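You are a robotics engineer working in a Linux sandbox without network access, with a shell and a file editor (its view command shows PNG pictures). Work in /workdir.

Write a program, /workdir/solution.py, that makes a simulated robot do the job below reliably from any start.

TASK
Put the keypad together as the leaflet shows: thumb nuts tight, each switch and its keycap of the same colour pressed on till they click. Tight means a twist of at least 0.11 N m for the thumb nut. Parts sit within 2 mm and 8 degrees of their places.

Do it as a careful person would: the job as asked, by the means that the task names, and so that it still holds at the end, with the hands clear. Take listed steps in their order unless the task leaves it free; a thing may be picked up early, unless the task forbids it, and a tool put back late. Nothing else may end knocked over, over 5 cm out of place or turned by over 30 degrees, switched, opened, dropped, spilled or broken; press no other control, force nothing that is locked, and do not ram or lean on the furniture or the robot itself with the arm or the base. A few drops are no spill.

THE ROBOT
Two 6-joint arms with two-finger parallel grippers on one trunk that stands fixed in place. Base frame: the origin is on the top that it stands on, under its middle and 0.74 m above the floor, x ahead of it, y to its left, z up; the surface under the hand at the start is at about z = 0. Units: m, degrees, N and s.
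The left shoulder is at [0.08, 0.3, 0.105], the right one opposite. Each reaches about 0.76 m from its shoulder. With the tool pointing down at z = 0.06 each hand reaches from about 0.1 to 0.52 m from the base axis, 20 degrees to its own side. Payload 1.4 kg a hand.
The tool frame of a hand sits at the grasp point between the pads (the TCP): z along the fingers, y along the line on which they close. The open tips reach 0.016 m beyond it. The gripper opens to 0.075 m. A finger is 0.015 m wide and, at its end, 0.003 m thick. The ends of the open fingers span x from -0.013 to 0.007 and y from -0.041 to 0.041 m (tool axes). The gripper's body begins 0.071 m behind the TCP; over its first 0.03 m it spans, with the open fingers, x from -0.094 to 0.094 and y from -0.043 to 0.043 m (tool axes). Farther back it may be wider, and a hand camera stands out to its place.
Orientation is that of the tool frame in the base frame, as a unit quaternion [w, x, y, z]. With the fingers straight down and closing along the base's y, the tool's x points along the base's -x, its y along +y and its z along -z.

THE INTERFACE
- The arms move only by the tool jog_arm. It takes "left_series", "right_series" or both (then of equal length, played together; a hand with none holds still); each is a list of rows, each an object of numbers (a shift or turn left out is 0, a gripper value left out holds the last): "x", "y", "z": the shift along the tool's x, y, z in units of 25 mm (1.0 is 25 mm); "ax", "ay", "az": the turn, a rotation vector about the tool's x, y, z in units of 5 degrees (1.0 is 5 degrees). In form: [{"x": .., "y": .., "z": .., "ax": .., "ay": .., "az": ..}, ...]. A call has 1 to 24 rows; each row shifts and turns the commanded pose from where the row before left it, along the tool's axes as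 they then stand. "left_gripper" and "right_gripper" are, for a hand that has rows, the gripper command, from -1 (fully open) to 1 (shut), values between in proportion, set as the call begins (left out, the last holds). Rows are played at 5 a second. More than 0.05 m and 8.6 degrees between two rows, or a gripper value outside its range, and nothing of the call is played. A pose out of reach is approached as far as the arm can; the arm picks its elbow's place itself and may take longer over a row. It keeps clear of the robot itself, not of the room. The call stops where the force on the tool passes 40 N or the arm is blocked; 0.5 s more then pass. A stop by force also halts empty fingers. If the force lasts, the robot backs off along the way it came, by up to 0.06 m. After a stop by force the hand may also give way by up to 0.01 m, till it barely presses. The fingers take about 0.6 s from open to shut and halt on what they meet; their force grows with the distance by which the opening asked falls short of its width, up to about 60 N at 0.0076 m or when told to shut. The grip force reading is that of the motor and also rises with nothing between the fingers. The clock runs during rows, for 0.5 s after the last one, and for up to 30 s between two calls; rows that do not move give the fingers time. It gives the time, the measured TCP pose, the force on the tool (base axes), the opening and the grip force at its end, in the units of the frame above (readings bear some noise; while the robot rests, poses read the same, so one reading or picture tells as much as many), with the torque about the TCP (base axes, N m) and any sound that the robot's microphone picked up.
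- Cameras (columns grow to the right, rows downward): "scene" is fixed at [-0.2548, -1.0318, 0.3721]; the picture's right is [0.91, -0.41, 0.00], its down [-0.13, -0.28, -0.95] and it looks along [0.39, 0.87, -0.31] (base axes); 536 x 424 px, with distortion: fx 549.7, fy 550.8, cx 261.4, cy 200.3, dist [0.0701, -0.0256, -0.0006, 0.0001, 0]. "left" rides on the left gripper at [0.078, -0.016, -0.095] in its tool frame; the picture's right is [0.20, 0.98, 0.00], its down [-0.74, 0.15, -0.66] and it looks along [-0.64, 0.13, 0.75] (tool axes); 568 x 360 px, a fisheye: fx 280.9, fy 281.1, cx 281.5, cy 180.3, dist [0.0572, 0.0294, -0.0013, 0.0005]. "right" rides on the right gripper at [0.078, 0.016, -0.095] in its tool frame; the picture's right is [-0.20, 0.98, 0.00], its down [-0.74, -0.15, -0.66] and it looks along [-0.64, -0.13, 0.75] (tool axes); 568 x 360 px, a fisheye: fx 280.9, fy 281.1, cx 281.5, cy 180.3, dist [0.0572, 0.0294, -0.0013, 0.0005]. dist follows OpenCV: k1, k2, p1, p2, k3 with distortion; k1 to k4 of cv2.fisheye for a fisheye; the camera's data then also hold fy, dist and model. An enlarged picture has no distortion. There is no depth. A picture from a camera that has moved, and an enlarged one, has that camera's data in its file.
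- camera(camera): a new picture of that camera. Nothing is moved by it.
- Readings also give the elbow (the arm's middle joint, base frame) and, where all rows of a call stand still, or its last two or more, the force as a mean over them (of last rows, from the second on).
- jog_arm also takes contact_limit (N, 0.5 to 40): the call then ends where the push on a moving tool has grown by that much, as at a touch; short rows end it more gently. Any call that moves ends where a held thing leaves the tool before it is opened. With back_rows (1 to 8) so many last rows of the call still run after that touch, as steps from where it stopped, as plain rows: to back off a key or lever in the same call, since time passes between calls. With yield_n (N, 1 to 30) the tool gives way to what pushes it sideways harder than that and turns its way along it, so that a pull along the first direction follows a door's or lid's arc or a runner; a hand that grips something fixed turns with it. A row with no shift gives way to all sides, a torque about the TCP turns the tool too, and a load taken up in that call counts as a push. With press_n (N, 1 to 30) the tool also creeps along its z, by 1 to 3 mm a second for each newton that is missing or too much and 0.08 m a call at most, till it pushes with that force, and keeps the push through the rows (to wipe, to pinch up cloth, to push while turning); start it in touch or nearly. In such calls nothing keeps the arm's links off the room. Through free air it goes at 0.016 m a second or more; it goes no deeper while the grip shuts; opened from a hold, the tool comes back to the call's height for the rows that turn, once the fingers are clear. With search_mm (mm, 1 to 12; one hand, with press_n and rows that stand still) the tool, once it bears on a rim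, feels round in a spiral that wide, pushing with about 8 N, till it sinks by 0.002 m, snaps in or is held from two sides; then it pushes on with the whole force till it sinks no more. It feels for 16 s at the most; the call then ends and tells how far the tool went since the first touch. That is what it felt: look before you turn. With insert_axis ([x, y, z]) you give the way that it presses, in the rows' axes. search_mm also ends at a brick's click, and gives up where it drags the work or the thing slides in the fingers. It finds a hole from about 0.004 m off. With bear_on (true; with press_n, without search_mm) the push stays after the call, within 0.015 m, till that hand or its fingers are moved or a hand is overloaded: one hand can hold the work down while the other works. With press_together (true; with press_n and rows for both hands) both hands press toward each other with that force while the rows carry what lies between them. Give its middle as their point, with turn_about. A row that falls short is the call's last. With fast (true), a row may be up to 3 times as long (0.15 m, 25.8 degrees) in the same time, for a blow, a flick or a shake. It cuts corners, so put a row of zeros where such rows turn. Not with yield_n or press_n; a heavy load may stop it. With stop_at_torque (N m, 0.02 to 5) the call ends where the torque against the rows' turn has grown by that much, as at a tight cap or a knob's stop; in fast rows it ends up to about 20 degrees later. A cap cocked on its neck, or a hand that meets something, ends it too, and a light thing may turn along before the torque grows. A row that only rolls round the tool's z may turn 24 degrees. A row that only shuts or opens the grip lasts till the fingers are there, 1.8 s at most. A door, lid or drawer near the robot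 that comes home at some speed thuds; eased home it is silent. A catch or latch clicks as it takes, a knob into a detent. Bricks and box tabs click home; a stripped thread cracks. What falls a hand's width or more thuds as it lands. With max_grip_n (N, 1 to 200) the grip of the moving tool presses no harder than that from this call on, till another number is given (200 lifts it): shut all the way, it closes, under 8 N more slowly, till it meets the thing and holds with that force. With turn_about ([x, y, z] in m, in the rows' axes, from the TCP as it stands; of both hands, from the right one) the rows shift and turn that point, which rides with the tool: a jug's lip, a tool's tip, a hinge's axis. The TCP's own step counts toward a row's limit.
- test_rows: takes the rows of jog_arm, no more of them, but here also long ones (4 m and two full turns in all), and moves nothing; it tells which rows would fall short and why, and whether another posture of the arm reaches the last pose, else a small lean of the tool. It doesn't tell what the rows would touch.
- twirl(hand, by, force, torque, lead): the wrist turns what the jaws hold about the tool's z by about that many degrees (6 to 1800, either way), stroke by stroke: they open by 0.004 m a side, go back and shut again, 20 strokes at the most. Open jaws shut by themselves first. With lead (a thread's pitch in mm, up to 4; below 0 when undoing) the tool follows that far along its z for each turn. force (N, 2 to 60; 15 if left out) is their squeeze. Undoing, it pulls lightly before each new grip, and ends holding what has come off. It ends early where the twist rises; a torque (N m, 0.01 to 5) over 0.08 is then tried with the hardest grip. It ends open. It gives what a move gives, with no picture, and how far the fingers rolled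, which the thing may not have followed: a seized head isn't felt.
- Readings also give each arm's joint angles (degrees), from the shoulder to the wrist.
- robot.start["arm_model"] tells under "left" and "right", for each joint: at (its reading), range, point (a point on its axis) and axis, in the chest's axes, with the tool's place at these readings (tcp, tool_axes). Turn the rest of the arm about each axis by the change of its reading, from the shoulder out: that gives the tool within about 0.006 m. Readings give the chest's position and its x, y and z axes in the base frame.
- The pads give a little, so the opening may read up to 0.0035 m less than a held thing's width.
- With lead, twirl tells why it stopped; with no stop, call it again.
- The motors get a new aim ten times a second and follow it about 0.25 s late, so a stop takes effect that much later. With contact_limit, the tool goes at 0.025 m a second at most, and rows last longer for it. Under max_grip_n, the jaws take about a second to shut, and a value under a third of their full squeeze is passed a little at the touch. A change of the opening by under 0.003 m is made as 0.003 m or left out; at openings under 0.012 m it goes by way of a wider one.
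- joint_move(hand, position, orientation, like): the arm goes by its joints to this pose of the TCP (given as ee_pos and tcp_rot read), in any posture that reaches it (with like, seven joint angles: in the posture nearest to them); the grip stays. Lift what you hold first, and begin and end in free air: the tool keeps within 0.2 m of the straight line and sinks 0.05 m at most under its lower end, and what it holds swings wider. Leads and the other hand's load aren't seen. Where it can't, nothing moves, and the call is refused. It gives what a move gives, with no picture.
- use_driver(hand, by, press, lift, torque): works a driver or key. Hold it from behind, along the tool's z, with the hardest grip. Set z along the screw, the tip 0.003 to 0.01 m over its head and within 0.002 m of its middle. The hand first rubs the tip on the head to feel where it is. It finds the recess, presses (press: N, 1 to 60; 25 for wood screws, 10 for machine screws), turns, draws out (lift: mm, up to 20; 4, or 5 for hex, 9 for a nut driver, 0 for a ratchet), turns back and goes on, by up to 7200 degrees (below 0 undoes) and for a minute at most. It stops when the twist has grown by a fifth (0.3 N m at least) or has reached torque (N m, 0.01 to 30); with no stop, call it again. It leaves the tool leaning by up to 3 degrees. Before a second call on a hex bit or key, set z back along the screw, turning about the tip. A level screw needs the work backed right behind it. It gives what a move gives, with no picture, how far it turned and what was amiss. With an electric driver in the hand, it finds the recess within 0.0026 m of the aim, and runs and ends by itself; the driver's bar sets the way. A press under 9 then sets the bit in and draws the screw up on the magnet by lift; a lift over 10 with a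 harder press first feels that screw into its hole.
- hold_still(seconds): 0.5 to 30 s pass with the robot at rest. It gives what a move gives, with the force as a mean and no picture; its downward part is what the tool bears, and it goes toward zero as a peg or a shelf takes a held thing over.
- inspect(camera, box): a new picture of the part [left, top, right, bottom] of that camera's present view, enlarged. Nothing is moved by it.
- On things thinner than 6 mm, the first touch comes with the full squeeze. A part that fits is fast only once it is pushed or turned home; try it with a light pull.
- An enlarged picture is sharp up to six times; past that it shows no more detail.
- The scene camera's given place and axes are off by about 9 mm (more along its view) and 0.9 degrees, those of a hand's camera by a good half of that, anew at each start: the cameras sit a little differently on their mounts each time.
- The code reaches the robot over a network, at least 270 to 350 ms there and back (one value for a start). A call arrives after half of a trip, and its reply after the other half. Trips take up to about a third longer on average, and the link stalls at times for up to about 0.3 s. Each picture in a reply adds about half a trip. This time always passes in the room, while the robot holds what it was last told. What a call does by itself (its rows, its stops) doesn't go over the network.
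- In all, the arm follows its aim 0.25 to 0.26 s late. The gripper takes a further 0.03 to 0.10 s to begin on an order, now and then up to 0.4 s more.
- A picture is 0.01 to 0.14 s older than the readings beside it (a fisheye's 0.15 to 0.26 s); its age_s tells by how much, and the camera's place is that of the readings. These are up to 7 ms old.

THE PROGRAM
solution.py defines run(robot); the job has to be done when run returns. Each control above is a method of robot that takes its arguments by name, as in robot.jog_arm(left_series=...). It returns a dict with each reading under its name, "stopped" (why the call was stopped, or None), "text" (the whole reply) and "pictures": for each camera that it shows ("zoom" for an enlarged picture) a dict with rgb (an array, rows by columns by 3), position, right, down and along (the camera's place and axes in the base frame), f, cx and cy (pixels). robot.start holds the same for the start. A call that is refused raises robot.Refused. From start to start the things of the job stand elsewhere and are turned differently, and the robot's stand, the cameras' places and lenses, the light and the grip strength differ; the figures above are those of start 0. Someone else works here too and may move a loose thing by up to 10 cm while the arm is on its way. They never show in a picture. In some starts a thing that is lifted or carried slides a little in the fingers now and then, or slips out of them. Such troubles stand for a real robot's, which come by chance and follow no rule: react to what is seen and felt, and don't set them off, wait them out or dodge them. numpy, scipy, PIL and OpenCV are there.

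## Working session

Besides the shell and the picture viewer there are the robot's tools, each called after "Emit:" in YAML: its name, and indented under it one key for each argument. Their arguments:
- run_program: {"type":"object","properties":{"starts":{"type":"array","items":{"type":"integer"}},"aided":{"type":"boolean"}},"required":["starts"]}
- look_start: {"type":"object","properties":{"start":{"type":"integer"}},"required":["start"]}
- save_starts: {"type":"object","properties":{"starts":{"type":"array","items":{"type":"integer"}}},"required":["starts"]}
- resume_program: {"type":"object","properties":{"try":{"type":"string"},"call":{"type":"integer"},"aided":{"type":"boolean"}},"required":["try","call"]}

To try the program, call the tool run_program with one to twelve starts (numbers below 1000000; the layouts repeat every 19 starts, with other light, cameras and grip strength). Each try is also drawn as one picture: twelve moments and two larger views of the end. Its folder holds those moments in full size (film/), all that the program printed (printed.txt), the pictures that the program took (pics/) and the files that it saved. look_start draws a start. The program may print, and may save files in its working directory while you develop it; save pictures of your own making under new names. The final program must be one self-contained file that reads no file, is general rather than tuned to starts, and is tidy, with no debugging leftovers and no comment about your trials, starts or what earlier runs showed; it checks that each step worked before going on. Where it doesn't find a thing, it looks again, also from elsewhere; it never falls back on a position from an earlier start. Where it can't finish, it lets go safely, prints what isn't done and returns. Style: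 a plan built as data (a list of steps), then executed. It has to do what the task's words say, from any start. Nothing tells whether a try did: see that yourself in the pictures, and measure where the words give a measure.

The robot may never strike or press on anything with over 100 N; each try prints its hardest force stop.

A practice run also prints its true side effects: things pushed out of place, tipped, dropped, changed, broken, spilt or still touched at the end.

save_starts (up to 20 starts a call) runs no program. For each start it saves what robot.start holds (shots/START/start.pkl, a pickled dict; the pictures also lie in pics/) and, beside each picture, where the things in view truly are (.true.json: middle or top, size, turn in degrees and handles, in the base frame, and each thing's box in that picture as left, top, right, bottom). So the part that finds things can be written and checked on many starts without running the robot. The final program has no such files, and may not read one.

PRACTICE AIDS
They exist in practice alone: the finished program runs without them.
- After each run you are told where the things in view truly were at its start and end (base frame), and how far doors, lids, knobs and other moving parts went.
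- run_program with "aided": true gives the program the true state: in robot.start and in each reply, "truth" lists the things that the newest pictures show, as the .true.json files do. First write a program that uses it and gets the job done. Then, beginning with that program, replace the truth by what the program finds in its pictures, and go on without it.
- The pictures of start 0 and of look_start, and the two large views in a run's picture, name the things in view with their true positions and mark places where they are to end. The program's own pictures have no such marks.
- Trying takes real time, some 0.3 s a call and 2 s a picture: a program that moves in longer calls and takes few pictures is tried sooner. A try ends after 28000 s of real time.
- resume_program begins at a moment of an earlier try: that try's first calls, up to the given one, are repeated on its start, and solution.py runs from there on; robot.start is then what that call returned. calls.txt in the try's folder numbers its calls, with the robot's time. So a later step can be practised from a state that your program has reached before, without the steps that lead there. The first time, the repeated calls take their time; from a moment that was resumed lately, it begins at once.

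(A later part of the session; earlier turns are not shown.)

```bash
cd /workdir && cat src/h_plan.py
```

```text
# ---------------------------------------------------------------- choosing grasps and places

@dataclass(frozen=True)
class Handling:
    """How a kind of part is held and seated. Lengths are in mm."""
    width: float            # between the fingers
    tip: float              # height of the finger tips on the part
    squeeze: float          # in N
    seat: float = 0.0       # height of its seat in the case
    rim: float = 0.0        # how far over its seat it stops when it is askew
    rest: float = 0.0       # how far over its seat it stops when it is in
    play: float = 0.0       # how far to the side it may be and still go in
    offsets: tuple = (0,)   # where along it the fingers may hold it, the better places first
    sideways: tuple = ()    # where on its axis it is held when it lies on its side, and how far the tips go past that

    @property
    def opening(self):
        return (self.width + 12) * MM


HANDLING = {"case": Handling(53, 3.0, 50),
            "board": Handling(30, -1.2, 40, 15.25, 1.2, 0.0, 0.6, (30, 18, 45, -18, -30, -45)),
            "plate": Handling(34, -1.0, 40, 18.0, 11.6, 0.0, 0.65, (30, 18, 45, -18, -30, -45, 76, -76)),
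            "nut": Handling(18, 4.0, 45, 22.0, 7.6, 5.2, 0.45, sideways=(6.5, 4.5)),
            "switch": Handling(16, 6.2, 30, 17.3, 4.9, 1.0, 0.55, sideways=(5.5, -2.0)),
            "keycap": Handling(18, 1.5, 40, 28.7, 4.8, 1.2, 0.55, sideways=(4.0, -1.5))}
PAD = np.array([1.2, 0, 14]) * MM
TIPS = np.array([(-3.7, 0, 16), (7, 0, 16)]) * MM
LEANS, EASY_LEANS = (-42, 31), (-37, 25)
SKEWS, CANTS = (0, 14, -14, 27, -27), (0, 10, -10, 18, -18)
UPRIGHT = 20
STAND_OFF = 0.045
DETOUR = 30.0


@dataclass(frozen=True)
class Grasp:
    """A way to hold a part: the hand's turn about the part's z, its lean about the closing line, its place along it.

    Where there is no room for that, the hand is skewed or canted, and the part turns to the pads as they shut.
    """
    kind: str
    yaw: float = 0
    lean: float = 0
    offset: float = 0
    skew: float = 0
    cant: float = 0

    @property
    def drawback(self):
        askew = abs(self.skew) / 3 + abs(self.cant) / 1.5
        return 0.6 * HANDLING[self.kind].offsets.index(self.offset) + (DETOUR + askew if askew else 0)

    def T(self):
        T = turn(Z, self.yaw) @ shift(-self.offset * MM) @ pose(DOWN)
        if abs(self.lean) > 48:
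            height, past = np.multiply(HANDLING[self.kind].sideways, MM)
            T = T @ turn(Y, self.lean) @ turn(Z, self.skew) @ turn(X, self.cant) @ shift(-PAD[0], 0, past - TIP)
            return raised(T, height)
        T = T @ turn(Z, self.skew) @ turn(X, self.cant) @ turn(Y, self.lean) @ pose(p=-PAD)
        return raised(T, HANDLING[self.kind].tip * MM / (1 + abs(self.cant) / 10) - apply(T, TIPS)[:, 2].min())

    def on(self, P):
        """The tool's pose for a part at P, with the hand and its finger tips kept off what the part lies on."""
        T, shape = P @ self.T, SHAPES[self.kind]
        T = T @ pose(p=PAD) @ turn(Y, np.clip(lean_of(T), *LEANS) - lean_of(T)) @ pose(p=-PAD)
        tips = apply(T, [tip + side * HANDLING[self.kind].opening / 2 * Y for tip in TIPS for side in (-1, 1)])
        ground = apply(P, shape.corners)[:, 2].min()
        if self.kind == "board" or (self.kind == "plate" and ground > TRAY + 0.004):
            ground -= 0.003
        return raised(T, max(ground + 0.8 * MM - tips[:, 2].min(), 0))


@functools.lru_cache(None)
def grasps(kind, askew=False):
    """The ways to hold a part: the square ones, or all."""
    if kind in LARGE:
        return [Grasp(kind, *way) for way in itertools.product((0, 180), range(-36, 25, 12), HANDLING[kind].offsets)]
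    yaws, leans = range(0, 360, 30 if kind == "nut" else 90), range(-180, 180, 6)
    skews, cants = SKEWS if askew and kind != "nut" else (0,), CANTS if askew else (0,)
    return [Grasp(kind, *way) for way in itertools.product(yaws, leans, (0,), skews, cants)]


def resting(thing):
    """The thing's pose, set level where it is nearly so; a tilted nut gets its y level."""
    R = thing.T[:3, :3]
    if angle(R[:, 2], Z) < (2 if thing.kind in LARGE else 8):
        R = swing(R[:, 2], Z) @ R
    elif thing.kind == "nut":
        R = R @ rot(Z * wrap(heading(R[2]), 180) * DEG)
    return pose(R, thing.middle - R @ thing.shape.middle)


def lean_of(T):
    """How far a tool is leant about its closing line, in degrees; below 0 its camera is lowered."""
    return heading((-T[2, 2], T[2, 0]))


def too_steep(lean):
    """By how many degrees a lean goes beyond those that leave the hand well clear of the table."""
    return abs(lean - np.clip(lean, *EASY_LEANS))


def softness(arm, T):
    """A cost for fine work at T: the farther the arm reaches, the less exact and the less firm it is."""
    return (max(norm((T[:3, 3] - arm.chain.foot)[:2]) - 0.33, 0) / 0.03) ** 2


def load_points(shape, grip):
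    """Points all over a held part, in the tool frame."""
    low, high = shape.corners.min(0), shape.corners.max(0)
    along = np.linspace(low[0], high[0], 2 + int((high[0] - low[0]) / 0.03))
    return apply(grip, list(itertools.product(along, (low[1], high[1]), (low[2],))) + [(0, 0, high[2])])


def cost_of(option):
    return option[0]


def site_of(step):
    return shift(step.x * MM, 0, HANDLING[step.kind].seat * MM)


class Planner:
    """Chooses which arm takes a part how, how it goes onto its seat and where it is put down on the way."""

    def __init__(self, room, things):
        self.room, self.arms, self.things, self.case = room, room.arms, things, things[0]
        self.margin, self.failed = 0.03, []

    def space(self, without=()):
        without = [*without, *(arm.part for arm in self.arms)]
        return Space(self.room, [thing for thing in self.things if thing.found and thing not in without], self.margin)

    def on_floor(self, thing):
        """The thing's resting pose, no lower than the table or tray under it."""
        P = resting(thing)
        return raised(P, max(min(self.room.floor[cells(thing.middle)], TRAY) - thing.lowest(P), 0))

    def seating_space(self):
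        return self.space([thing for thing in self.things if thing.site is not None])

    @staticmethod
    def arc(space, arm, N):
        """The cost of turning a nut at N, the hand's first and last turn about it in a stroke, and its poses."""
        turns = heading(N[:3, 3] - arm.chain.foot) - heading(N[:3, 0]) + np.arange(110, -111, -10)
        poses = [raised(N @ Grasp("nut", degrees).T, 0.004) for degrees in turns]
        costs = [space.cost(arm, [T], 0.03) for T in poses]
        cost, first, last = min((max(costs[k:k + count + 1]) + 0.6 * (17 - count), k, k + count)
                                for count in range(7, 18) for k in range(len(turns) - count))
        return cost, turns[first], turns[last], poses[first:last + 1]

    def ending(self, space, arm, step, grip, C):
        """The cost of seating a part that is held so, with the case at C, its best site and the tool's poses there."""
        handling, site, best = HANDLING[step.kind], site_of(step), (np.inf, None, [])
        if step.kind == "nut":
            if angle(grip[:3, 2], -Z) > 8:
                return best
            cost, first, _, stroke = self.arc(space, arm, C @ site)
            turns = [first - heading(-inv(grip)[:3, 0])] * int(cost < np.inf)
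        else:
            cost, turns, stroke = 0.0, range(0, 360, SYMMETRY[step.kind]), None
        for seat in (site @ turn(Z, degrees) for degrees in turns):
            tool = seat @ inv(grip)
            too_deep = site[2, 3] + (handling.tip - 2.5) * MM - apply(tool, TIPS)[:, 2].min()
            across = step.kind == "nut" or abs(tool[1, 1]) > 0.98
            if across and too_deep < 0 and LEANS[0] < lean_of(tool) < LEANS[1] - 2:
                poses = [raised(C @ tool, height * MM) for height in (handling.rest, handling.rim + 15)]
                total = cost + space.cost(arm, poses, handling.opening) + 0.12 * abs(lean_of(tool))
                total += softness(arm, poses[0]) * (0.3 if step.kind in LARGE else 1) + 20 * tool[0, 0] * site[0, 3]
                best = min(best, (total, seat, stroke or poses[:1]), key=cost_of)
        return best

    def endings(self, step, C, space=None):
        """A function that tells the cost of seating the step's part for an arm and a grasp."""
        space = space or self.seating_space()

        @functools.lru_cache(None)
        def cost(arm, yaw, lean, offset):
            grip = inv(Grasp(step.kind, yaw, lean, offset).T)
            return self.ending(space, arm, step, grip, C)[0] if lean % 12 == 0 and -40 < lean < 30 else np.inf

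        return lambda arm, grasp: cost(arm, grasp.yaw * (step.kind == "board"), grasp.lean, grasp.offset)

    def least(self, step, C, space=None):
        """The least cost of seating the step's part."""
        endings = self.endings(step, C, space)
        return min(endings(arm, Grasp(step.kind, 0, lean, HANDLING[step.kind].offsets[0]))
                   for arm in self.arms for lean in (0, -12, -24))

    def ranked(self, space, P, options, onward, limit=np.inf):
        """These (arm, grasp) options for a part at P with their costs, counting what comes after; cheapest first."""
        def rest_of(arm, grasp):
            T = grasp.on(P)
            tried = sum(other is arm and np.all(np.less(gap(T, B), (0.015, 15))) for other, B in self.failed)
            return 6 * tried + space.cost(arm, [T, T @ shift(z=-STAND_OFF)], HANDLING[grasp.kind].opening)

        stages = (lambda arm, grasp: np.inf if arm.chain.solve(P @ grasp.T, -10) is None else 0, onward, rest_of)
        queue = []
        for number, (arm, grasp) in enumerate(options):
            R = P[:3, :3] @ grasp.T[:3, :3]
            if abs(R[2, 1]) < 0.42 and LEANS[0] < lean_of(R) < LEANS[1]:
                cost = 0.06 * abs(lean_of(R)) + too_steep(lean_of(R)) + 25 * abs(R[2, 1]) + grasp.drawback
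                heapq.heappush(queue, (cost, number, 0, arm, grasp))
        while queue and queue[0][0] < limit:
            cost, number, stage, arm, grasp = heapq.heappop(queue)
            if stage == len(stages):
                yield cost, arm, grasp
            else:
                heapq.heappush(queue, (cost + stages[stage](arm, grasp), number, stage + 1, arm, grasp))

    def best_grasp(self, space, P, options, onward, limit=np.inf):
        return next(self.ranked(space, P, options, onward, limit), (limit, None, None))

    def onward(self, step):
        """A function that tells the cost of all that follows a grasp: seating the part, or putting it down first."""
        endings, detour = self.endings(step, self.case.T), DETOUR * (1 + (step.kind in LARGE))
        return lambda arm, grasp: min(endings(arm, grasp), detour + 0.25 * too_steep(grasp.lean))

    def choices(self, step, things):
        """The ways to take one of these things for a step, as (thing, arm, grasp), the better ones first."""
        options, onward = list(itertools.product(self.arms, grasps(step.kind, True))), self.onward(step)

        def ways(thing):
            for cost, arm, grasp in self.ranked(self.space([thing]), self.on_floor(thing), options, onward):
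                yield cost, (thing, arm, grasp)

        return (way for _, way in heapq.merge(*map(ways, things), key=cost_of))

    def free_spots(self, space, arms):
        """Places on the bare table, those first that lie well for these arms."""
        points = GROUND[::6, ::6][space.clearance[::6, ::6] > 0.022]
        costs = sum((np.linalg.norm(points - arm.chain.foot, axis=1) - 0.28) ** 2 / 0.005 for arm in arms)
        costs += 60 * np.maximum(0.05 - space.clearance[cells(points)], 0) + 20 * np.maximum(0.12 - points[:, 0], 0)
        spots = []
        for point in points[np.argsort(costs)][:400]:
            if all(norm(point - other) > 0.03 for other in spots):
                spots.append(point)
        return spots

    def put_down_pose(self, arm, step):
        """Where the held part is put down: as near upright as the hand allows, and ready for the next grasp."""
        shape, kind, space, onward = arm.part.shape, arm.part.kind, self.space(), self.onward(step)
        options = sorted(itertools.product(self.arms, grasps(kind)), key=lambda option: onward(*option))
        lean, hand, load = lean_of(inv(arm.grip)), pose(inv(arm.grip)[:3, :3]), load_points(shape, arm.grip)
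        spots = self.free_spots(space, {arm, options[0][0]})[:5 if kind in SMALL else 40]
        best = (np.inf, None)
        for share in (1, 0.7, 0.3):
            tilt = np.clip(lean, *np.multiply(EASY_LEANS, share)) - lean
            for spot, yaw in itertools.product(spots, range(0, 360, 30)):
                T = turn(Z, yaw) @ hand @ turn(Y, tilt)
                lowest = min(apply(T @ arm.grip, shape.corners)[:, 2].min(), apply(T, TIPS)[:, 2].min() - 0.8 * MM)
                T = pose(p=(spot - apply(T @ arm.grip, shape.middle)) * (1, 1, 0) - lowest * Z) @ T
                if space.clearance[cells(apply(T, load))].min() > 0.008:
                    dragged = pose(p=(T @ arm.grip)[:3, 2] * (-0.025, -0.025, 0)) @ T
                    cost = space.cost(arm, [T, raised(T, 0.025), dragged], HANDLING[kind].opening) + 0.2 * abs(tilt)
                    if cost < best[0]:
                        cost += self.best_grasp(space, pose(p=spot) @ turn(Z, yaw), options[:24], onward, 3 * DETOUR)[0]
                        best = min(best, (cost, T), key=cost_of)
            if best[0] < DETOUR:
                break
        if best[1] is None:
            raise Trouble(f"there is no room to put the {arm.part} down")
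        return best[1] @ arm.grip

    def hardship(self, steps, C, limit):
        """The cost of the hardest of these steps with the case at C, or the limit if it isn't under it."""
        space, worst = self.space([self.case]), 0.0
        for step in steps:
            thing = next(thing for thing in self.things if thing.kind == step.kind)
            if step.kind in LARGE and thing.found:
                options, endings = itertools.product(self.arms, grasps(step.kind)), self.endings(step, C, space)
                cost = self.best_grasp(self.space([thing]), self.on_floor(thing), options, endings, limit)[0]
            else:
                cost = self.least(step, C, space)
            worst = max(worst, cost)
            if worst >= limit:
                return limit
        return worst

    def case_move(self, steps):
        """The least move of the case after which all these steps are in reach: arm, grasp and pose, or None."""
        C, space = resting(self.case), self.space([self.case])
        steps = [step for step in steps if step.kind in LARGE or abs(step.x) > HOLES[-2]]
        steps.sort(key=lambda step: step.kind != "nut")
        level = angle(C[:3, 2], Z) < 3
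        best = self.hardship(steps, C, 3 * DETOUR) if level else 4 * DETOUR, None
        if best[0] < DETOUR:
            return None
        flat = at_height(pose(swing(C[:3, 2], Z) @ C[:3, :3], C[:3, 3]), C[2, 3] * level)
        footprint = np.mgrid[-100:101:5, -26:27:4, 0:1].reshape(3, -1).T * MM
        moves = itertools.product(*[np.arange(-0.09, 0.091, 0.015)] * 2, range(-60, 61, 12))
        for size, x, y, yaw in sorted((np.hypot(x, y) / 0.004 + abs(yaw) / 3, x, y, yaw) for x, y, yaw in moves):
            goal = shift(x, y) @ flat @ turn(Z, yaw)
            clearance = space.clearance[cells(apply(goal, footprint))].min()
            size += max(0.03 - clearance, 0) / MM
            if size + 5 < best[0] and clearance > 0.014:
                cost = size + self.hardship(steps, goal, best[0] - size)
                if cost < best[0]:
                    def onward(arm, grasp):
                        return space.cost(arm, [grasp.on(goal), raised(grasp.on(goal), 0.025)], HANDLING["case"].opening)
                    _, arm, grasp = self.best_grasp(space, C, itertools.product(self.arms, grasps("case")), onward)
                    best = (cost, (arm, grasp, goal)) if arm else best
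        return best[1]
```

```bash
cd /workdir && cat src/k_job.py
```

```text
# ---------------------------------------------------------------- the job

@dataclass(frozen=True)
class Step:
    """What is done to which part, and where along the case (mm)."""
    action: str
    kind: str
    colour: str = None
    x: float = 0.0

    def __str__(self):
        return " ".join(filter(None, (self.action, "the", self.colour, self.kind)))


PLAN = [Step("stand", "case"),
        Step("lay", "board"),
        Step("lay", "plate"),
        *(Step("tighten", "nut", "brass", x) for x in STUDS),
        *(Step("click", "switch", colour, x) for colour, x in zip(COLOURS, HOLES)),
        *(Step("click", "keycap", colour, x) for colour, x in zip(COLOURS, HOLES))]
TRIES = 8
MISHAPS = (Trouble, ArithmeticError, LookupError, TypeError, ValueError, cv2.error)


class Job:
    """Carries out steps. An action goes on from whatever state a trouble has left."""

    def __init__(self, robot, plan):
        self.plan, self.things = plan, [Thing(step.kind, step.colour) for step in plan]
        self.case, self.link = self.things[0], Link(robot)
        self.hands = Hands(self.link, self.things)
        self.planner, self.lookout = self.hands.planner, self.hands.lookout
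        self.placed = {}

    def do(self, step):
        """Try a step till it has worked; tell whether it has."""
        for _ in range(TRIES):
            try:
                getattr(self, step.action)(step)
                return True
            except MISHAPS as trouble:
                print(f"{step}: {trouble}")
                self.recover()
        return False

    def recover(self):
        """Take stock of what the hands hold, and get them clear."""
        for arm in self.hands.arms:
            with contextlib.suppress(*MISHAPS):
                arm.play([STILL] * 2)
                if arm.part and arm.opening < 0.003:
                    arm.part.left_by(arm)
                    arm.part.found, arm.part = False, None
                if not arm.part and arm.pose[2, 3] < 0.06:
                    self.hands.let_go(arm)
                elif arm.pose[2, 3] < 0.06:
                    arm.rise(0.02)
                if arm.part and (arm.part is self.case or not arm.grip_score):
                    self.put_aside(arm)

    def put_aside(self, arm, step=None):
        """Put the held part down on the table, ready for its step."""
        if arm.part is self.case:
            return self.hands.put_down(arm, self.planner.on_floor(self.case))
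        for _ in range(TRIES):
            P = self.planner.put_down_pose(arm, step or self.plan[self.things.index(arm.part)])
            if self.hands.permits(arm, [P @ inv(arm.grip)]):
                return self.hands.put_down(arm, P)
        raise Trouble(f"there is no way to put the {arm.part} down")

    def stand(self, step):
        """Find everything, and see to it that the case stands where all of it can be worked on."""
        if not self.hands.awake:
            self.hands.wake()
        self.hands.find([self.case])
        move = self.planner.case_move(self.plan[1:])
        if move:
            arm, grasp, goal = move
            if not self.hands.approach(arm, self.case, grasp):
                raise Trouble("the case isn't where it was")
            self.hands.pick(arm, self.case, grasp)
            self.hands.put_down(arm, goal)
            self.lookout.sight(arm)

    def choose(self, step):
        """The loose part to take for a step, and the arm and grasp for it."""
        loose = [thing for thing in self.things if (thing.kind, thing.colour) == (step.kind, step.colour)
                 and thing.site is None]
        for thing, arm, grasp in itertools.islice(self.planner.choices(step, self.hands.find(loose)), 120):
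            if self.hands.permits(arm, [grasp.on(self.planner.on_floor(thing))], HANDLING[thing.kind].opening):
                return thing, arm, grasp
        for thing in loose:
            thing.found = False
        raise Trouble("there is no way to take it")

    def fetch(self, step):
        """The arm that holds the step's part, after picking it up if need be."""
        for _ in range(6):
            for arm in self.hands.arms:
                if arm.part:
                    return arm
            thing, arm, grasp = self.choose(step)
            if self.hands.approach(arm, thing, grasp):
                self.hands.pick(arm, thing, grasp)
        raise Trouble("it isn't where it was")

    def bring(self, step):
        """Get the step's part onto its seat, by way of other places if need be. Gives the tool's lag there."""
        relays = 0
        for _ in range(TRIES):
            self.hands.find([self.case])
            arm = self.fetch(step)
            cost, site, poses = self.planner.ending(self.planner.seating_space(), arm, step, arm.grip, self.case.T)
            if site is None or (cost > DETOUR and relays < 2 and cost > DETOUR + self.planner.least(step, self.case.T)):
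                relays += 1
                self.put_aside(arm, step)
                continue
            if not self.hands.permits(arm, poses):
                continue
            lag = self.hands.seat(arm, site)
            if lag is not None:
                part, arm.part = arm.part, None
                part.case, part.site = self.case, raised(site, HANDLING[step.kind].rest * MM)
                self.placed[step] = arm, part
                return lag
        raise Trouble("it can't be brought to its seat")

    def check(self, step, aside, tilt):
        """See that the step's part lies on its seat, and give its height over it (mm). Else it is loose again."""
        arm, part = self.placed[step]
        T, view = self.lookout.locate_on_case(arm, part)
        if T is not None:
            off = (T[:3, 3] - site_of(step)[:3, 3]) / MM
            if norm(off[:2]) < aside and gap(T, part.site)[1] < tilt:
                return off[2]
        part.seen(view, part.T if T is None else self.case.T @ T, moved=True)
        part.site, part.found, part.stops = None, T is not None, 0
        del self.placed[step]
        raise Trouble("it doesn't lie on its seat")

    def lay(self, step):
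        if step not in self.placed:
            lag = self.bring(step)
            self.hands.let_go(self.placed[step][0], lag)
        self.check(step, 1.3, 2.0)

    def tighten(self, step):
        in_hand = step not in self.placed
        if in_hand:
            self.bring(step)
        else:
            self.check(step, 2.0, 8.0)
        arm, nut = self.placed[step]
        while nut.stops < 2:
            self.hands.screw_down(arm, nut, in_hand)
            in_hand, nut.stops = False, nut.stops + 1
            self.hands.let_go(arm)
            height = self.check(step, 2.0, 8.0)
            nut.site = at_height(nut.site, site_of(step)[2, 3] + (height > 1.8) * height * MM)
            if height <= 1.8:
                return
        raise Trouble("it is tight but not down")

    def click(self, step):
        if step not in self.placed:
            self.bring(step)
            arm = self.placed[step][0]
            arm.shut(200)
            self.hands.press_home(arm)
            self.hands.let_go(arm)
        part = self.placed[step][1]
        self.check(step, 2.0, 8.0)
        if not self.link.clicked:
            self.placed[step] = self.hands.tap(part), part
            self.check(step, 2.0, 8.0)
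        if not self.link.clicked:
            raise Trouble("it hasn't clicked")
        part.site = at_height(part.site, site_of(step)[2, 3])

    def withdraw(self):
        """Put down whatever is held and take the hands away."""
        for arm in self.hands.arms:
            with contextlib.suppress(*MISHAPS):
                if arm.part:
                    self.put_aside(arm)
        for arm in self.hands.arms:
            with contextlib.suppress(*MISHAPS):
                self.hands.park(arm)


def run(robot):
    job = Job(robot, PLAN)
    undone = list(itertools.dropwhile(job.do, PLAN))
    job.withdraw()
    print("Not done: " + ", ".join(map(str, undone)) if undone else "The keypad is put together.")
```

```bash
cd /workdir && cat src/j_hands.py
```

```text
# ---------------------------------------------------------------- what the hands do

STATIONS = [(azimuth, radius, height, roll) for azimuth in range(-75, 121, 15) for roll in (-90, 0, 90)
            for radius, height in ((0.27, 0.15), (0.33, 0.11))]
AIMS = ((0, 0), (0.7, 0), (-0.7, 0), (0, 0.7), (0, -0.7))
LAG = 4.0
TWIST = 0.2
PITCH = 0.8


class Hands:
    """The things that the arms can do. Each raises Trouble where it finds that it didn't work."""

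    def __init__(self, link, things):
        self.link, self.things, self.case = link, things, things[0]
        self.arms = [Arm(link, name) for name in ("left", "right")]
        self.room, self.awake = Room(self.arms), False
        self.planner, self.lookout = Planner(self.room, things), Lookout(self.room, things)

    # ---- getting about

    def go(self, arm, goal, space=None):
        """Go to a posture by a safe route."""
        load = load_points(arm.part.shape, arm.grip) if arm.part else None
        for route in itertools.islice((space or self.planner.space()).routes(arm, goal, arm.opening, load), 8):
            poses = arm.path(route)
            if not any(arm.shortfalls(poses)):
                arm.trace(poses)
                return
        raise Trouble(f"the {arm.name} arm finds no safe way")

    def park(self, arm):
        if np.abs(arm.q - arm.parking).max() > 8:
            self.go(arm, arm.parking)

    def make_way(self, arm):
        self.park(next(other for other in self.arms if other is not arm))

    def permits(self, arm, poses, opening=None):
        """Whether the robot lets the tool take all these poses, with the fingers so far open."""
        if any(map(arm.cramped, poses)):
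            self.make_way(arm)
            if opening and abs(arm.opening - opening) > 3 * MM:
                arm.open(opening)
        return all([arm.allowed(T) for T in poses])

    def travel(self, arm, T):
        """Bring the tool to a pose in free air, with the other arm out of the way."""
        self.make_way(arm)
        goal = arm.joints(T, 0)
        if goal is None:
            raise Trouble(f"a pose is out of the {arm.name} arm's reach")
        if np.any(np.greater(gap(arm.pose, T), (0.02, 10))):
            self.go(arm, goal)
        if gap(arm.pose, T)[0] > 0.05:
            raise Trouble(f"the {arm.name} arm didn't arrive")
        arm.move(T, rest=1)

    # ---- looking about

    def wake(self):
        """Draw the arms in, find how their cameras sit, and look over the whole table."""
        self.room.views = self.room.views or [HandView(arm.lens, arm) for arm in self.arms]
        self.room.chart(self.things)
        for arm in self.arms:
            for azimuth in (0, -25, -50):
                if not arm.mount_known:
                    self.travel(arm, arm.station(azimuth, 0.24, 0.14))
                    arm.parking = arm.q if azimuth == 0 else arm.parking
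                    arm.find_mount()
            if not arm.mount_known:
                raise Trouble(f"the {arm.name} camera doesn't make out its fingers")
        self.search(self.things, whole=True)
        self.planner.margin = 0.009
        space = self.planner.space()
        for arm in self.arms:
            places = [arm.station(azimuth, 0.23, 0.14) for azimuth in (25, 10, 0, -15)]
            arm.parking = arm.joints(min(places, key=lambda T: round(space.cost(arm, [T], 0.04) / 2, 0)))
        self.awake = True

    def search(self, things, whole=False):
        """Look from place after place, first near where they were, till these things are found."""
        points = GROUND[::5, ::5]
        reach = np.min([np.linalg.norm(points - arm.chain.foot, axis=-1) for arm in self.arms], 0)
        worth = 1.0 * ((reach > 0.07) & (reach < 0.62) & (points[..., 0] > -0.04))
        for thing in things:
            if thing.sighting and not thing.found:
                worth *= 1 + 40 * np.exp(-0.5 * (np.linalg.norm(points - thing.middle, axis=-1) / 0.07) ** 2)
        stations = [(arm, T, arm.overlooks(T, points)) for arm in self.arms
                    for T in (arm.station(*station) for station in STATIONS)]
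        self.lookout.no_parts.clear()
        for _ in range(36):
            missing = [thing for thing in things if not thing.found]
            if not missing and not whole:
                break
            space, weight = self.planner.space(), worth * np.where(self.room.tall[::5, ::5] < 0.15, 1, 0.15)
            gains = [(weight * shown).sum() / (1 + norm(T[:3, 3] - arm.pose[:3, 3])) for arm, T, shown in stations]
            safe = (k for k in np.argsort(gains)[::-1] if space.cost(stations[k][0], [stations[k][1]], 0.02) < 8)
            best = next(safe, None)
            if best is None or (not missing and gains[best] < 110):
                break
            arm, T, shown = stations.pop(best)
            with contextlib.suppress(Trouble):
                if not arm.part and arm.opening > 0.016:
                    arm.open(0.013)
                self.travel(arm, T)
                self.lookout.scan(arm)
                worth *= 1 - 0.9 * shown
        self.room.chart(self.things, afresh=True)

    def find(self, things):
        """Those of the things whose places are known, looking for them if none is."""
        if not any(thing.found for thing in things):
            self.search(things[:1])
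        if not any(thing.found for thing in things):
            raise Trouble(f"the {things[0]} isn't to be found")
        return [thing for thing in things if thing.found]

    # ---- picking up and putting down

    def approach(self, arm, thing, grasp):
        """Stand off from a thing and look at it; tell whether it lies as expected."""
        expected = grasp.on(resting(thing))
        self.planner.failed.append((arm, expected))
        self.travel(arm, expected @ shift(z=-STAND_OFF))
        arm.open(HANDLING[thing.kind].opening)
        thing.found = self.lookout.confirm(arm, thing)
        as_expected = thing.found and np.all(np.less(gap(expected, grasp.on(resting(thing))), (0.012, 12)))
        if thing.found and not as_expected:
            self.planner.failed.pop()
        return as_expected and arm.allowed(grasp.on(resting(thing)))

    def pick(self, arm, thing, grasp):
        """Take a thing that the hand stands off from, and lift it."""
        handling = HANDLING[thing.kind]
        for back in (0.02, 0.007):
            expected = grasp.on(resting(thing))
            arm.settle(expected @ shift(z=-back), 1.5 * MM, 2)
            thing.found = self.lookout.confirm(arm, thing, 0.008, learn=False)
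            if not thing.found or np.any(np.greater(gap(expected, grasp.on(resting(thing))), (0.008, 15))):
                raise Trouble(f"the {thing} isn't where it was")
        T = grasp.on(resting(thing))
        thing.untouched = False
        arm.settle(T)
        if gap(arm.pose, T)[0] > 0.007:
            raise Trouble(f"the fingers don't get to the {thing}")
        grip = inv(arm.pose) @ resting(thing)
        if abs(T[2, 1]) > 0.12:  # canted fingers would wedge it against the table
            arm.shut(12)
            arm.move(raised(arm.pose, 5 * MM))
        arm.shut(handling.squeeze)
        if not -6 < arm.opening / MM - handling.width < 4:
            raise Trouble(f"the fingers didn't close on the {thing}")
        middle, across = apply(grip, thing.shape.middle), grip[:3, :3] @ rot(Z * grasp.yaw * DEG) @ Y
        squared = swing(across, Y) @ grip[:3, :3] if thing.kind in SMALL else grip[:3, :3]
        arm.part, arm.grip = thing, pose(squared, middle * (1, 0, 1) - squared @ thing.shape.middle)
        arm.rise(0.015 if thing is self.case else 0.028)
        self.lookout.check_grip(arm)
        self.planner.failed.pop()

    def lower(self, arm, P):
        """Let the held part down toward a pose till something bears it. Gives how far the tool then lags (mm)."""
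        tool = P @ inv(arm.grip)
        sent = arm.pose[2, 3]
        while tool[2, 3] - 0.01 < arm.pose[2, 3] < sent + LAG * MM:
            sent -= 2 * MM
            arm.move(raised(blend(arm.pose, at_height(tool, arm.pose[2, 3]), 0.3), -2 * MM))
        return (arm.pose[2, 3] - sent) / MM

    def let_go(self, arm, lag=0.0):
        """Stop pushing, open and draw back."""
        if lag > 1:
            arm.move(raised(arm.pose, (lag - 1) * MM))
        if arm.part:
            arm.part.left_by(arm)
        arm.part = None
        arm.open(arm.opening + 0.012)
        arm.rise(0.03)

    def put_down(self, arm, P):
        T = P @ inv(arm.grip)
        self.travel(arm, raised(T, 0.02))
        arm.settle(raised(T, 0.006), 2 * MM, 2)
        lag = self.lower(arm, P)
        if arm.part.kind in SMALL and angle(P[:3, 2], Z) > UPRIGHT:
            with contextlib.suppress(Trouble):
                self.roll_upright(arm, lag)
        self.let_go(arm, lag)

    def roll_upright(self, arm, lag):
        """Hold a tilted part lightly and drag it over the table till it has turned upright between the pads."""
        arm.shut(3)
        tilts = []
        for _ in range(8):
            start, down = arm.read, np.clip(7 - lag, 0, 2)
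            way = (-6 * unit((arm.pose @ arm.grip)[:3, 2] * (1, 1, 0)) - down * Z) * MM
            arm.trace([pose(p=way * share) @ start for share in (0, 0.5, 1)], rest=1)
            lag += down + (arm.read - start)[2, 3] / MM
            self.lookout.check_grip(arm)
            tilts.append(angle((arm.pose @ arm.grip)[:3, 2], Z))
            if tilts[-1] < UPRIGHT or (len(tilts) > 3 and tilts[-1] > tilts[-4] - 5):
                break

    # ---- working on the keypad

    def miss(self, arm, site):
        """The held part's pose seen from its site, and how far it is to the side and over it (mm)."""
        self.lookout.sight(arm, afresh=False)
        Q = inv(self.case.T @ site) @ arm.pose @ arm.grip
        ends = np.outer((-1, 1), X) * 0.8 * arm.part.shape.corners[:, 0].max() * (arm.part.kind != "nut")
        return Q, np.linalg.norm((apply(Q, ends) - ends)[:, :2], axis=1).max() / MM, Q[2, 3] / MM

    def seat(self, arm, site):
        """Bring the held part onto its site. Gives the tool's lag there, or None if the case or the grip changed."""
        part, handling, before = arm.part, HANDLING[arm.part.kind], self.case.T @ site @ inv(arm.grip)
        aside = shift(y=0.04 * np.sign(apply(inv(self.case.T), arm.chain.foot)[1]) * (part.kind == "plate"))
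        self.travel(arm, raised(self.case.T @ aside @ site, (handling.rim + 15) * MM) @ inv(arm.grip))
        self.lookout.sight(arm)
        if np.any(np.greater(gap(before, self.case.T @ site @ inv(arm.grip)), (0.02, 8))):
            return None
        for height in (15, 7)[part.kind != "plate":]:
            arm.move(self.case.T @ site @ shift(z=(handling.rim + height) * MM) @ inv(arm.grip), rest=1)
        self.link.clicked = False
        for aim in AIMS:
            sideways = inv(site) @ inv(self.case.T) @ arm.pose
            lag = self.feed(arm, site @ pose(p=sideways[:3, :2] @ aim * (MM, MM, 0)))
            if lag is not None and (part.kind != "nut" or self.catches(arm, site, lag)):
                return lag
        raise Trouble(f"the {part} doesn't go onto its seat")

    def feed(self, arm, site):
        """Steer the held part down by sight, easing off whenever it bears on the rim askew.

        Gives the tool's lag (mm) once the part is in, or None with the part lifted off again.
        """
        handling, sent = HANDLING[arm.part.kind], np.inf
        for look in range(22):
            Q, aside, over = self.miss(arm, site)
            free, caught = over > handling.rim + 1.2, over < handling.rim - 1.5
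            sent = over if free or not look else min(sent, over)
            lag, centred = over - sent, caught or aside < handling.play + 0.02 * look
            if over < handling.rest + 1.6 and (lag > 2.5 or over < handling.rest - 1.5):
                return lag
            if lag > 6.5:
                break
            if centred:
                down = np.clip(over - handling.rim - 0.5, 2.5, 4) + 1.5 * caught
            else:
                down = np.clip(over - handling.rim - 0.8 * aside, 0, 4) + min(2 - lag, 0)
            sent -= down
            beyond = 0 if centred else -0.4 * MM * unit(Q[:3, 3] * (1, 1, 0))
            step = pose(blend(Q, np.eye(4), 0.8 if free else 0.3)[:3, :3], beyond + (over - down) * MM * Z)
            arm.move(self.case.T @ site @ step @ inv(arm.grip), rest=1)
        if arm.part.kind == "nut" and over < handling.rim + 0.5:
            return lag
        arm.move(raised(arm.pose, (lag + 6) * MM), rest=1)
        return None

    def catches(self, arm, site, lag):
        """Turn a nut that is pressed on its stud; tell whether it has sunk or withstands a light pull."""
        start, N = arm.pose, arm.pose @ arm.grip
        first, last = self.planner.arc(self.planner.seating_space(), arm, self.case.T @ site)[1:3]
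        arm.trace([arm.aim(N @ turn(Z, -degrees) @ inv(arm.grip)) for degrees in np.arange(0, first - last, 8)])
        over = self.miss(arm, site)[2]
        if over < HANDLING["nut"].rest - 0.4:
            return True
        arm.move(raised(arm.pose, (lag + 6) * MM), rest=1)
        caught = self.miss(arm, site)[2] < over + 1
        arm.move(raised(arm.pose, -6 * MM) if caught else raised(start, 5 * MM))
        return caught

    def press_home(self, arm):
        """Push a part down till it clicks or a firm push is spent, then ease off without pulling."""
        calls = 0
        try:
            while not self.link.clicked and calls < 3:
                calls += 1
                arm.press(30, 10)
                if arm.force[2] > 27:
                    break
            if not self.link.clicked and arm.force[2] < 32:
                arm.move(raised(arm.pose, -5 * MM), step=0.002, rest=2, may_stop=True)
        finally:
            for _ in range(calls + 1):
                if arm.force[2] > 14:
                    arm.press(6, 11)

    def tap(self, part):
        """Push a key down with the tips of the shut fingers."""
        rise = part.shape.corners[:, 2].max() - HANDLING[part.kind].tip * MM
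        ways = self.planner.ranked(self.planner.space(), raised(part.T, rise),
                                   itertools.product(self.arms, grasps(part.kind)),
                                   lambda arm, grasp: abs(grasp.lean) / 4 + softness(arm, part.T))
        for _, arm, grasp in ways:
            if self.permits(arm, [raised(part.T, rise) @ grasp.T]):
                break
        else:
            raise Trouble(f"the {part} is out of reach")
        arm.shut(30)
        for height in (0.015, 0.006):
            self.travel(arm, raised(part.T, rise + height) @ grasp.T)
            self.lookout.sight(arm, afresh=height > 0.01)
        arm.settle(raised(part.T, rise + 0.002) @ grasp.T, tries=2)
        self.press_home(arm)
        arm.rise(0.02)
        arm.open(HANDLING[part.kind].opening)
        return arm

    def screw_down(self, arm, nut, in_hand):
        """Turn a nut on its stud stroke by stroke, till it takes a twist well over the one asked."""
        handling, idle = HANDLING["nut"], [0.05]
        first, last = self.planner.arc(self.planner.seating_space(), arm, nut.T)[1:3]

        def hold(degrees):
            return nut.T @ Grasp("nut", degrees).T

        def turned():
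            return first - 90 + wrap(heading(-(inv(nut.T) @ arm.pose)[:3, 0]) - first + 90)

        def sweep(start, end, **options):
            turns = np.linspace(start, end, int(abs(end - start) / 8.1) + 2)
            return arm.trace([arm.aim(hold(degrees)) for degrees in turns], **options)

        if not in_hand:
            self.travel(arm, raised(hold(first), 0.025))
            arm.open(handling.opening)
        for stroke in range(int(3600 / (first - last))):
            if stroke or not in_hand:
                if stroke % 3 == in_hand:
                    arm.play([STILL])
                    self.lookout.sight(arm, nut, afresh=not stroke)
                arm.settle(hold(first), tries=3)
            arm.shut(200)
            if not 0.012 < arm.opening < 0.021:
                raise Trouble("the fingers didn't close on the nut")
            start = turned()
            stiff = sweep(start, last, may_stop=True, stop_at_torque=0.1) or arm.twist > np.median(idle) + 0.08
            idle += [arm.twist] * (not stiff)
            for degrees in turned() - np.arange(0, 42, 3) if stiff else ():
                if arm.twist < np.median(idle) + TWIST and degrees > last - 12:
                    sweep(degrees, degrees - 3)
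            tight = arm.twist >= np.median(idle) + TWIST
            height = nut.site[2, 3] / MM - PITCH * (start - turned()) / 360
            nut.site = at_height(nut.site, max(height, handling.seat) * MM)
            arm.open(handling.opening)
            if tight:
                return
            sweep(turned(), first)
        raise Trouble("the nut doesn't get tight")
```

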